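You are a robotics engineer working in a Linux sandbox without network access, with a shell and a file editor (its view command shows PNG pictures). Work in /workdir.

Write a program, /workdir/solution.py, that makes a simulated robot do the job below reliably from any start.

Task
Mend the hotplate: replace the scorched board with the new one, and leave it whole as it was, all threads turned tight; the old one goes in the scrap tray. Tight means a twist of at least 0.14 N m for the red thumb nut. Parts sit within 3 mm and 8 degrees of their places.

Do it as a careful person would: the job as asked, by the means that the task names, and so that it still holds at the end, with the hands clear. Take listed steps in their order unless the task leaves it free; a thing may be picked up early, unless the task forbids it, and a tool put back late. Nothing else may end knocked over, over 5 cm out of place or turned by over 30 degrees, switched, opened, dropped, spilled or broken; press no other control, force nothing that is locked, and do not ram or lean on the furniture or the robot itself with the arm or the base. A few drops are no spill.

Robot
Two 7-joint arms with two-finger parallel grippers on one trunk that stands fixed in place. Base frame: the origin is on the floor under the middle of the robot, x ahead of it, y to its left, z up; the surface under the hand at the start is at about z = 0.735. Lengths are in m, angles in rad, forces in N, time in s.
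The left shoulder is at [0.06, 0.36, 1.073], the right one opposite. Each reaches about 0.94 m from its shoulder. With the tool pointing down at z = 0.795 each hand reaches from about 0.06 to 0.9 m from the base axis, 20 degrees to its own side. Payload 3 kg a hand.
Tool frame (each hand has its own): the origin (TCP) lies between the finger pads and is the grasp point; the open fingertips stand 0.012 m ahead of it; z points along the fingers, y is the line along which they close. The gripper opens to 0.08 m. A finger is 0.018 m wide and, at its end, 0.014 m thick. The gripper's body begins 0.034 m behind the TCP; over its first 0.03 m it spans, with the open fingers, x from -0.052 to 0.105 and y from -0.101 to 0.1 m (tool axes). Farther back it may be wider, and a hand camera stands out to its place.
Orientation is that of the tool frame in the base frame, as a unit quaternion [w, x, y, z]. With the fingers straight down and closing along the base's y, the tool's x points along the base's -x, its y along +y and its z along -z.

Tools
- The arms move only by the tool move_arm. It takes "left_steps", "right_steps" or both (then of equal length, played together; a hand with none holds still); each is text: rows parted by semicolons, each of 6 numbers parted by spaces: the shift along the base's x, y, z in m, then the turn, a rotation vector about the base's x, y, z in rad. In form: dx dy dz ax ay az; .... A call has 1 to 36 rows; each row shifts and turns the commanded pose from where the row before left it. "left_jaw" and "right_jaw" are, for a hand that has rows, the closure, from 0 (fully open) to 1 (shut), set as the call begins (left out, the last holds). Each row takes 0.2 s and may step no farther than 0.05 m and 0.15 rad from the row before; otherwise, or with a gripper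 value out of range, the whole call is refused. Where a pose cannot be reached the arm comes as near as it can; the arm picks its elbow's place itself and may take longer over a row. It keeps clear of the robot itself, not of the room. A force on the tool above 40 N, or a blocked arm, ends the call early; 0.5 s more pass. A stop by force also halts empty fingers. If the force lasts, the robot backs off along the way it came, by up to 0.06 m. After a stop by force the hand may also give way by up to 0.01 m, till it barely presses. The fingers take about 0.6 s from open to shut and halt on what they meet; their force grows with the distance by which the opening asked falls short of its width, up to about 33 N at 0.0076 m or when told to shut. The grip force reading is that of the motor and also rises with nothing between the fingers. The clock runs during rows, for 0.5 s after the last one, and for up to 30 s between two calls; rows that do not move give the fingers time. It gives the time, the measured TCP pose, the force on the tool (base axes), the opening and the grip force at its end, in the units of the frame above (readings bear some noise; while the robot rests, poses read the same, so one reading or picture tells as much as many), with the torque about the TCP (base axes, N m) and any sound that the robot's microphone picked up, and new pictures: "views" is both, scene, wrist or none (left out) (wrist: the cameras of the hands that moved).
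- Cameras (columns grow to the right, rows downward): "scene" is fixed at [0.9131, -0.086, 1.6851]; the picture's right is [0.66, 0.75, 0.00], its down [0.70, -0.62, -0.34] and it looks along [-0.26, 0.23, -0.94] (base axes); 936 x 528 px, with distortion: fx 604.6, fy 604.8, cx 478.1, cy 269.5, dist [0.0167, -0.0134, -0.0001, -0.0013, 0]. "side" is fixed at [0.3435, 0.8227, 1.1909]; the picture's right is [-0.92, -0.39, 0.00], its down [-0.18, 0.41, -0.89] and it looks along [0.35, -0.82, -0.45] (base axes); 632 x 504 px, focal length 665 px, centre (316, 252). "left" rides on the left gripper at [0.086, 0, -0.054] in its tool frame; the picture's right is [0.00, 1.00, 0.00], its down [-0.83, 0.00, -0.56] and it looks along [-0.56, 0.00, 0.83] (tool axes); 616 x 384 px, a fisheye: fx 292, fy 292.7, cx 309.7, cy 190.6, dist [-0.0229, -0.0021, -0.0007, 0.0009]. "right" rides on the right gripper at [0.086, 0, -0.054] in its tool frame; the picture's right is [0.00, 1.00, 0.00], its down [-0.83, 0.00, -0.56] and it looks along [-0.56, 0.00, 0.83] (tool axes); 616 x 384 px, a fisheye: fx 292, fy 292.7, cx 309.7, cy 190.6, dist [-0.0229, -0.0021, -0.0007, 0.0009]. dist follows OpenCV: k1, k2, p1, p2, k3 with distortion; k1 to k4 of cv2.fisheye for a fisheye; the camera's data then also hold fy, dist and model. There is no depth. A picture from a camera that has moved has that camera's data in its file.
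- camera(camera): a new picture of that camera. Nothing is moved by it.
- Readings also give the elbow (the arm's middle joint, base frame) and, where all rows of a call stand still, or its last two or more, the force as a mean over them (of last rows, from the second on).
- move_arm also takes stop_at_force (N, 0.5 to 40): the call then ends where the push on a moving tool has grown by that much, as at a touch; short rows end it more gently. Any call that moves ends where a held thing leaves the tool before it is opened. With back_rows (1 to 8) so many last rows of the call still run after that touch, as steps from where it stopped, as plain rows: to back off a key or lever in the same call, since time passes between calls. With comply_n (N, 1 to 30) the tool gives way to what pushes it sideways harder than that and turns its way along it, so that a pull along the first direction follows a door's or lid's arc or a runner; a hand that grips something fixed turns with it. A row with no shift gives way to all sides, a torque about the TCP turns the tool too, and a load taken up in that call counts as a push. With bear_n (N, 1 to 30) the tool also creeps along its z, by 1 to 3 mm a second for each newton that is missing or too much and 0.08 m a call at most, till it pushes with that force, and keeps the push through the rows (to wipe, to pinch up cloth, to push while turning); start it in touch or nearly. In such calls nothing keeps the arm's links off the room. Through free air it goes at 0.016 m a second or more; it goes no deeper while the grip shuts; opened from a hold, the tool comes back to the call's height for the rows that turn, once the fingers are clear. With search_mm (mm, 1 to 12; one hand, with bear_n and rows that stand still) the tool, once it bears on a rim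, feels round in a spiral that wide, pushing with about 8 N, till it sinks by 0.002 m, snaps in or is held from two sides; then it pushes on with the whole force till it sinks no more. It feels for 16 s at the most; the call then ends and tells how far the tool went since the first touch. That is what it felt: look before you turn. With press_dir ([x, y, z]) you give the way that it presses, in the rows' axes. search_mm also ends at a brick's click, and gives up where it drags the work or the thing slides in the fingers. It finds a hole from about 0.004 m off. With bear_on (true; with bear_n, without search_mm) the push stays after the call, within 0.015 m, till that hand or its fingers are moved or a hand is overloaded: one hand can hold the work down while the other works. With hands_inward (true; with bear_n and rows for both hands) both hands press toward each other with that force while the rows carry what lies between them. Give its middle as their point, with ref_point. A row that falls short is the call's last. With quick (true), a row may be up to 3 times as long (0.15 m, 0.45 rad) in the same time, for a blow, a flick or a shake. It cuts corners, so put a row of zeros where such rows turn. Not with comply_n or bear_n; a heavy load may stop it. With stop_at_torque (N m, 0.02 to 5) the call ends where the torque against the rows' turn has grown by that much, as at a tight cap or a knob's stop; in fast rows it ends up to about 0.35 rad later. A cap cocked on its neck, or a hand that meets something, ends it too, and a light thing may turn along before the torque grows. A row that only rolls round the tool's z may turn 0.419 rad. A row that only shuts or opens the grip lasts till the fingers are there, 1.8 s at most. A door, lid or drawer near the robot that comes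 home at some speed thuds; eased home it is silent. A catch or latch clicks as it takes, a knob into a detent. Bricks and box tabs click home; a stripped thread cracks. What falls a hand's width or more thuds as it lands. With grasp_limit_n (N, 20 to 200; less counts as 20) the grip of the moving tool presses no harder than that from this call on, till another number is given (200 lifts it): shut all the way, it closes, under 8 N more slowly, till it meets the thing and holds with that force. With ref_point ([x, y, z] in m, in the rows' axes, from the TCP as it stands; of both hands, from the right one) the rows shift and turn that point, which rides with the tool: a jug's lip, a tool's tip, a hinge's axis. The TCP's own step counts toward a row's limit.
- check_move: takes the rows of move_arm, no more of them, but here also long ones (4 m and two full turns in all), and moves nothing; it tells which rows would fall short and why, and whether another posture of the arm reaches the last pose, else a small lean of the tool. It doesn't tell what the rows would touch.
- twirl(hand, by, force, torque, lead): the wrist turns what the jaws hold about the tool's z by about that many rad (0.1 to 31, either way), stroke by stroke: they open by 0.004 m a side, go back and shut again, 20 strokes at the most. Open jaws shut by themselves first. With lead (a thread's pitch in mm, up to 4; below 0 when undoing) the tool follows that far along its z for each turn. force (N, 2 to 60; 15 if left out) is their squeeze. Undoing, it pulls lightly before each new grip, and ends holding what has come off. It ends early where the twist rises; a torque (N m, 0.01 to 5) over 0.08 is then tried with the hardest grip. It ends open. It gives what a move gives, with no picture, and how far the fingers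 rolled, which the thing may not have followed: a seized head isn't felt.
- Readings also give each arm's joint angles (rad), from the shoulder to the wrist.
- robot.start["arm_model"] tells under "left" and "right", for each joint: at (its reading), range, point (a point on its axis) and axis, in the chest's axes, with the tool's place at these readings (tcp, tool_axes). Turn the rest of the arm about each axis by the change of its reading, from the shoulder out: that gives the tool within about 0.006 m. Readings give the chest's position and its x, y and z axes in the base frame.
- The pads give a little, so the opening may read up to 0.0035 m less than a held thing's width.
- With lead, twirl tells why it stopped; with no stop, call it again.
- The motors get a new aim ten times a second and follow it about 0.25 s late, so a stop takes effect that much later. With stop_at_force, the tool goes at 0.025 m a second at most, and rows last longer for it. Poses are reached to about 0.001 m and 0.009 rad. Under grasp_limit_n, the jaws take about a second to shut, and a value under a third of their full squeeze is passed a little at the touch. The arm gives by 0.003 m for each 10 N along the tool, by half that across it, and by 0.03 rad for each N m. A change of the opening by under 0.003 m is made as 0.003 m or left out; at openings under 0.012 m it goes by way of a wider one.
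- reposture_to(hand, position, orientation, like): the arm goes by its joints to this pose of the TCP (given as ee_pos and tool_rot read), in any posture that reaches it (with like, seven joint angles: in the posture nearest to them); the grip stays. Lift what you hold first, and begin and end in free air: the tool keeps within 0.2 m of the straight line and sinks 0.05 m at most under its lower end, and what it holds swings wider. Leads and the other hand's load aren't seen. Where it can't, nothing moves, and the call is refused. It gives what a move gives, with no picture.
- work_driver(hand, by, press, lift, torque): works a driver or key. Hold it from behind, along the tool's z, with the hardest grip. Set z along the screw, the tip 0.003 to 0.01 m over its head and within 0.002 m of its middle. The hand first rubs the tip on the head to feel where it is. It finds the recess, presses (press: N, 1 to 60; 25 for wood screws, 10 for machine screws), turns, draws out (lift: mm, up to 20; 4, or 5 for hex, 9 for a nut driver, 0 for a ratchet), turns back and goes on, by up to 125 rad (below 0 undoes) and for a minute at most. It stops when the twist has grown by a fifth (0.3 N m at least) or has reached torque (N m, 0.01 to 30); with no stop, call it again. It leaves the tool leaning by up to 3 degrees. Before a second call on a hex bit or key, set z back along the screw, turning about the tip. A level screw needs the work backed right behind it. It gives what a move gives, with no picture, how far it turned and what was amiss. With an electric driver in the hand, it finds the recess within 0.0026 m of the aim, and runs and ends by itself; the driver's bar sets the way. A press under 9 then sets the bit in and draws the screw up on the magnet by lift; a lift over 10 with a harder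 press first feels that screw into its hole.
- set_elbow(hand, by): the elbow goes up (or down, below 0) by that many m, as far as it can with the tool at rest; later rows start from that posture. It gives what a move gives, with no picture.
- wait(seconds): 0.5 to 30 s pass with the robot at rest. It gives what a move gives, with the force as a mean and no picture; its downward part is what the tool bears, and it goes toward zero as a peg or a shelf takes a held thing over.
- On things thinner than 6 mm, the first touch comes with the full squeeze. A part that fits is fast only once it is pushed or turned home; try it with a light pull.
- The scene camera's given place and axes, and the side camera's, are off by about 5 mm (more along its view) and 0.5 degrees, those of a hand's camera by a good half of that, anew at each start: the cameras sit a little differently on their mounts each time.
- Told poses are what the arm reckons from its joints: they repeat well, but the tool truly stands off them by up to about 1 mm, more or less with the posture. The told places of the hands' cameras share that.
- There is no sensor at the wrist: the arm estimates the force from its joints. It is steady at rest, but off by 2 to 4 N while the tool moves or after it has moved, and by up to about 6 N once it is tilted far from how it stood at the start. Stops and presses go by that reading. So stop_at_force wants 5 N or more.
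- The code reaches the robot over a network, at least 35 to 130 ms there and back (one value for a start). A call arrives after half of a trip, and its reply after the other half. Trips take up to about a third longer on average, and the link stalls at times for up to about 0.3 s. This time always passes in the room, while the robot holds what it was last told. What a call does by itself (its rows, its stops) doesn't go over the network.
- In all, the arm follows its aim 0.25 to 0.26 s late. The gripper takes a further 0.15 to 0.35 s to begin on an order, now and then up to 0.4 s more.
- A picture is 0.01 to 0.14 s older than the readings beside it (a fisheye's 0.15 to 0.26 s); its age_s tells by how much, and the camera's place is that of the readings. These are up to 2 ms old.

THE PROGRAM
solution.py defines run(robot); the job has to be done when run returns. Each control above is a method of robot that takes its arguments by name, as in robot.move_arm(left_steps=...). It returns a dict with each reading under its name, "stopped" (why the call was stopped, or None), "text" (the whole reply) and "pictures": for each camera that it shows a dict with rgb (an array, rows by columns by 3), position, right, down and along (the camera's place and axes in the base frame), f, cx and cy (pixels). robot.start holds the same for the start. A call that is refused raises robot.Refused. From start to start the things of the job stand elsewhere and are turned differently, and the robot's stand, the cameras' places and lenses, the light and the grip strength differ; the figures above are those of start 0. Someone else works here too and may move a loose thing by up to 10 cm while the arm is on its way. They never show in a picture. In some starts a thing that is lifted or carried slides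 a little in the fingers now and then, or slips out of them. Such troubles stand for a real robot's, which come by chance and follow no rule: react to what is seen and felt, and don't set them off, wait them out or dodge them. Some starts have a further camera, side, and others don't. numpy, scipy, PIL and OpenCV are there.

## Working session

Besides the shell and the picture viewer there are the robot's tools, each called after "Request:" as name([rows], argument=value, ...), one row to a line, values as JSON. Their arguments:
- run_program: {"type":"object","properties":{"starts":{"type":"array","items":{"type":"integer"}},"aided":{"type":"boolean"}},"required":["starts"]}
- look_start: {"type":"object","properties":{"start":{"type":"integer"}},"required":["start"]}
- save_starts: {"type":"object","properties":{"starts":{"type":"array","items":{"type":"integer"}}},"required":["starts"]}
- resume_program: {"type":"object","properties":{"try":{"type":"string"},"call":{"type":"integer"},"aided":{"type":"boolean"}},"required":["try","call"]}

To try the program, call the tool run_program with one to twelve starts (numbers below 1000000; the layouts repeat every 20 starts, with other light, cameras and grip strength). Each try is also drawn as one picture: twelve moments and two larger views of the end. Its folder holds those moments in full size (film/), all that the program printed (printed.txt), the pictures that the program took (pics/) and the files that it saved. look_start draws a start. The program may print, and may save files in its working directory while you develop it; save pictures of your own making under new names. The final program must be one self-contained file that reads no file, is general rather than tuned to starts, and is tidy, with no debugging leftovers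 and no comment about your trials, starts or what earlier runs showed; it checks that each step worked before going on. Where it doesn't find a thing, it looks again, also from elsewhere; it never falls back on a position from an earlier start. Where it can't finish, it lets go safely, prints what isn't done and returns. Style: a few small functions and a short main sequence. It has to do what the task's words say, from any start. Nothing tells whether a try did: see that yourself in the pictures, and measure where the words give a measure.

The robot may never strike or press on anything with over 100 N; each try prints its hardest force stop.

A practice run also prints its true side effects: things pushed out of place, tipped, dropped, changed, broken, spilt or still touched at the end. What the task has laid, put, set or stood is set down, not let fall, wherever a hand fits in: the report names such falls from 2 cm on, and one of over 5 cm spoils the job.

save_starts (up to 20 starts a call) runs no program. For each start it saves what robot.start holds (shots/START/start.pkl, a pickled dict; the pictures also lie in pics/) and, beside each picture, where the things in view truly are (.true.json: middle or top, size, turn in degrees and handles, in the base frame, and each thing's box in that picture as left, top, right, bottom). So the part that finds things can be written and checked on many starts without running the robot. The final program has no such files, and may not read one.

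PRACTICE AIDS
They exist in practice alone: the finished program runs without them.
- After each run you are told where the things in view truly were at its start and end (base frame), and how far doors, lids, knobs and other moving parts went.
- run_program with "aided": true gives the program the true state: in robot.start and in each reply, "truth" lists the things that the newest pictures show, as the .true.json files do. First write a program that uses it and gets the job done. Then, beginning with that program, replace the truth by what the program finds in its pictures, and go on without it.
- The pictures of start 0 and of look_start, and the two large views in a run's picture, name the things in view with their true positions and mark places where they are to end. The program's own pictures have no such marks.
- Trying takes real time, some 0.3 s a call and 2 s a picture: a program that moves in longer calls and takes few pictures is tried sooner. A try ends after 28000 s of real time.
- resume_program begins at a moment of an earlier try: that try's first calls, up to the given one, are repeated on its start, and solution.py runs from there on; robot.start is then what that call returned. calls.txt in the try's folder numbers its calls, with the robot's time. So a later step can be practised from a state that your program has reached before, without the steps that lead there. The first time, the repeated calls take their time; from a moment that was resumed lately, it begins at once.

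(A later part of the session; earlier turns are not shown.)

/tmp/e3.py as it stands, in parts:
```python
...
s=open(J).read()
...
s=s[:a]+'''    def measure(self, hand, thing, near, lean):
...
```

```bash
cd /workdir; python3 - <<'E'
import numpy as np
# order: hotplate, board, duct, coil, sensor, nut1, nut2, nut3 (x, y in mm); then yaws of the first five
D={
172:("597 19 546 -7 544 13 598 38 599 49 592 -33 673 84 531 95",-95,"589 27 538 1 535 21 591 45 591 57 584 -25 665 92 524 103",(-95,-95,-94,-95,-95)),
174:("746 247 696 220 693 240 747 266 748 277 743 195 821 314 679 322",-93,"736 249 687 221 683 240 737 267 737 279 734 197 810 317 668 322",(-92,-92,-92,-92,-92)),
175:("775 182 734 143 726 162 772 200 770 211 785 131 831 265 692 238",-79,"768 188 728 147 719 166 764 205 761 217 779 137 821 273 683 241",(-77,-77,-77,-77,-77)),
176:("763 105 710 83 710 104 766 123 768 134 754 54 845 163 705 187",-100,"761 103 708 81 709 102 764 121 766 133 752 52 842 162 702 185",(-100,-100,-99,-99,-100)),
177:("633 112 584 83 581 104 633 130 634 142 631 60 706 181 564 185",-92,"617 120 568 91 564 110 618 138 618 150 615 68 690 188 548 193",(-92,-91,-92,-92,-94)),
178:("618 26 569 -2 566 18 619 44 620 56 616 -26 693 93 551 100",-93,"603 35 554 8 552 28 604 54 605 65 601 -17 678 103 536 110",(-93,-93,-93,-93,-93)),
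179:("632 183 585 152 580 171 631 202 631 213 634 131 700 257 559 252",-88,"614 188 567 156 562 174 612 206 613 218 615 136 682 261 540 256",(-88,-88,-88,-88,-88)),
180:("765 150 726 110 717 128 760 168 757 180 777 100 816 237 679 202",-76,"756 155 718 114 709 132 751 173 749 184 769 105 807 242 670 206",(-75,-75,-76,-75,-76)),
181:("597 86 546 61 544 81 599 105 600 116 592 34 675 150 533 164",-96,"582 95 532 68 529 88 584 113 585 125 578 43 659 159 518 172",(-95,-95,-95,-95,-95)),
182:("675 167 628 135 623 155 674 186 673 197 677 115 742 241 601 235",-87,"665 172 619 139 613 159 664 190 663 202 668 120 731 248 589 238",(-86,-86,-86,-86,-87)),
183:("655 46 612 9 605 28 652 64 650 75 662 -6 715 126 574 105",-82,"648 51 604 15 598 33 645 70 644 81 655 0 708 131 568 112",(-82,-82,-82,-82,-83))}
for k,(a,ya,b,yb) in D.items():
    a,b=(np.array(s.split(),float).view(complex) for s in (a,b))
    off=np.abs((a-a[0])*np.exp(-1j*np.radians(ya))-(b-b[0])*np.exp(-1j*np.radians(yb[0])))
    print(k,'worst offset mm %.1f'%off.max(),'worst turn',max(abs(y-yb[0]) for y in yb),'hotplate moved mm %.0f'%abs(a[0]-b[0]))
E
cmp solution.py runs/028_start183/solution.py && echo same file; grep -n -E "open\(|pickle|truth|import os" solution.py; tail -28 solution.py
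```

```text
172 worst offset mm 1.4 worst turn 1 hotplate moved mm 11
174 worst offset mm 1.1 worst turn 0 hotplate moved mm 10
175 worst offset mm 1.0 worst turn 0 hotplate moved mm 9
176 worst offset mm 1.4 worst turn 1 hotplate moved mm 3
177 worst offset mm 2.2 worst turn 2 hotplate moved mm 18
178 worst offset mm 1.4 worst turn 0 hotplate moved mm 17
179 worst offset mm 2.0 worst turn 0 hotplate moved mm 19
180 worst offset mm 1.8 worst turn 1 hotplate moved mm 10
181 worst offset mm 1.4 worst turn 0 hotplate moved mm 17
182 worst offset mm 1.1 worst turn 1 hotplate moved mm 11
183 worst offset mm 2.2 worst turn 1 hotplate moved mm 9
same file
    def rest(self):
        self.left.rest()
        self.right.rest()

    def persist(self, step, *part):
        """Tries a step a few times, each time with empty hands. Gives what went wrong in the end, or None."""
        for _ in range(7):
            try:
                self.let_go()
                return step(*part)
            except (Trouble, self.left.robot.Refused) as error:
                trouble = error
                print(f"Setback: {trouble}.")
        return trouble


def run(robot):
    job = Repair(robot)
    steps = [("look the table over", job.survey), ("make room", job.make_room),
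             *((f"take off the {part.name}", job.park, part) for part in job.covers),
             ("put the scorched board in the scrap tray", job.scrap),
             *((f"fit the {part.name}", job.put_in, part) for part in (job.new, *job.covers[::-1])),
             ("leave the hotplate where it stood", job.slide_back)]
    for done, (name, *step) in enumerate(steps):
        if trouble := job.persist(*step):
            print(f"Could not {name}: {trouble}. Not done: " + "; ".join(each[0] for each in steps[done:]))
            break
    job.persist(job.rest)
```

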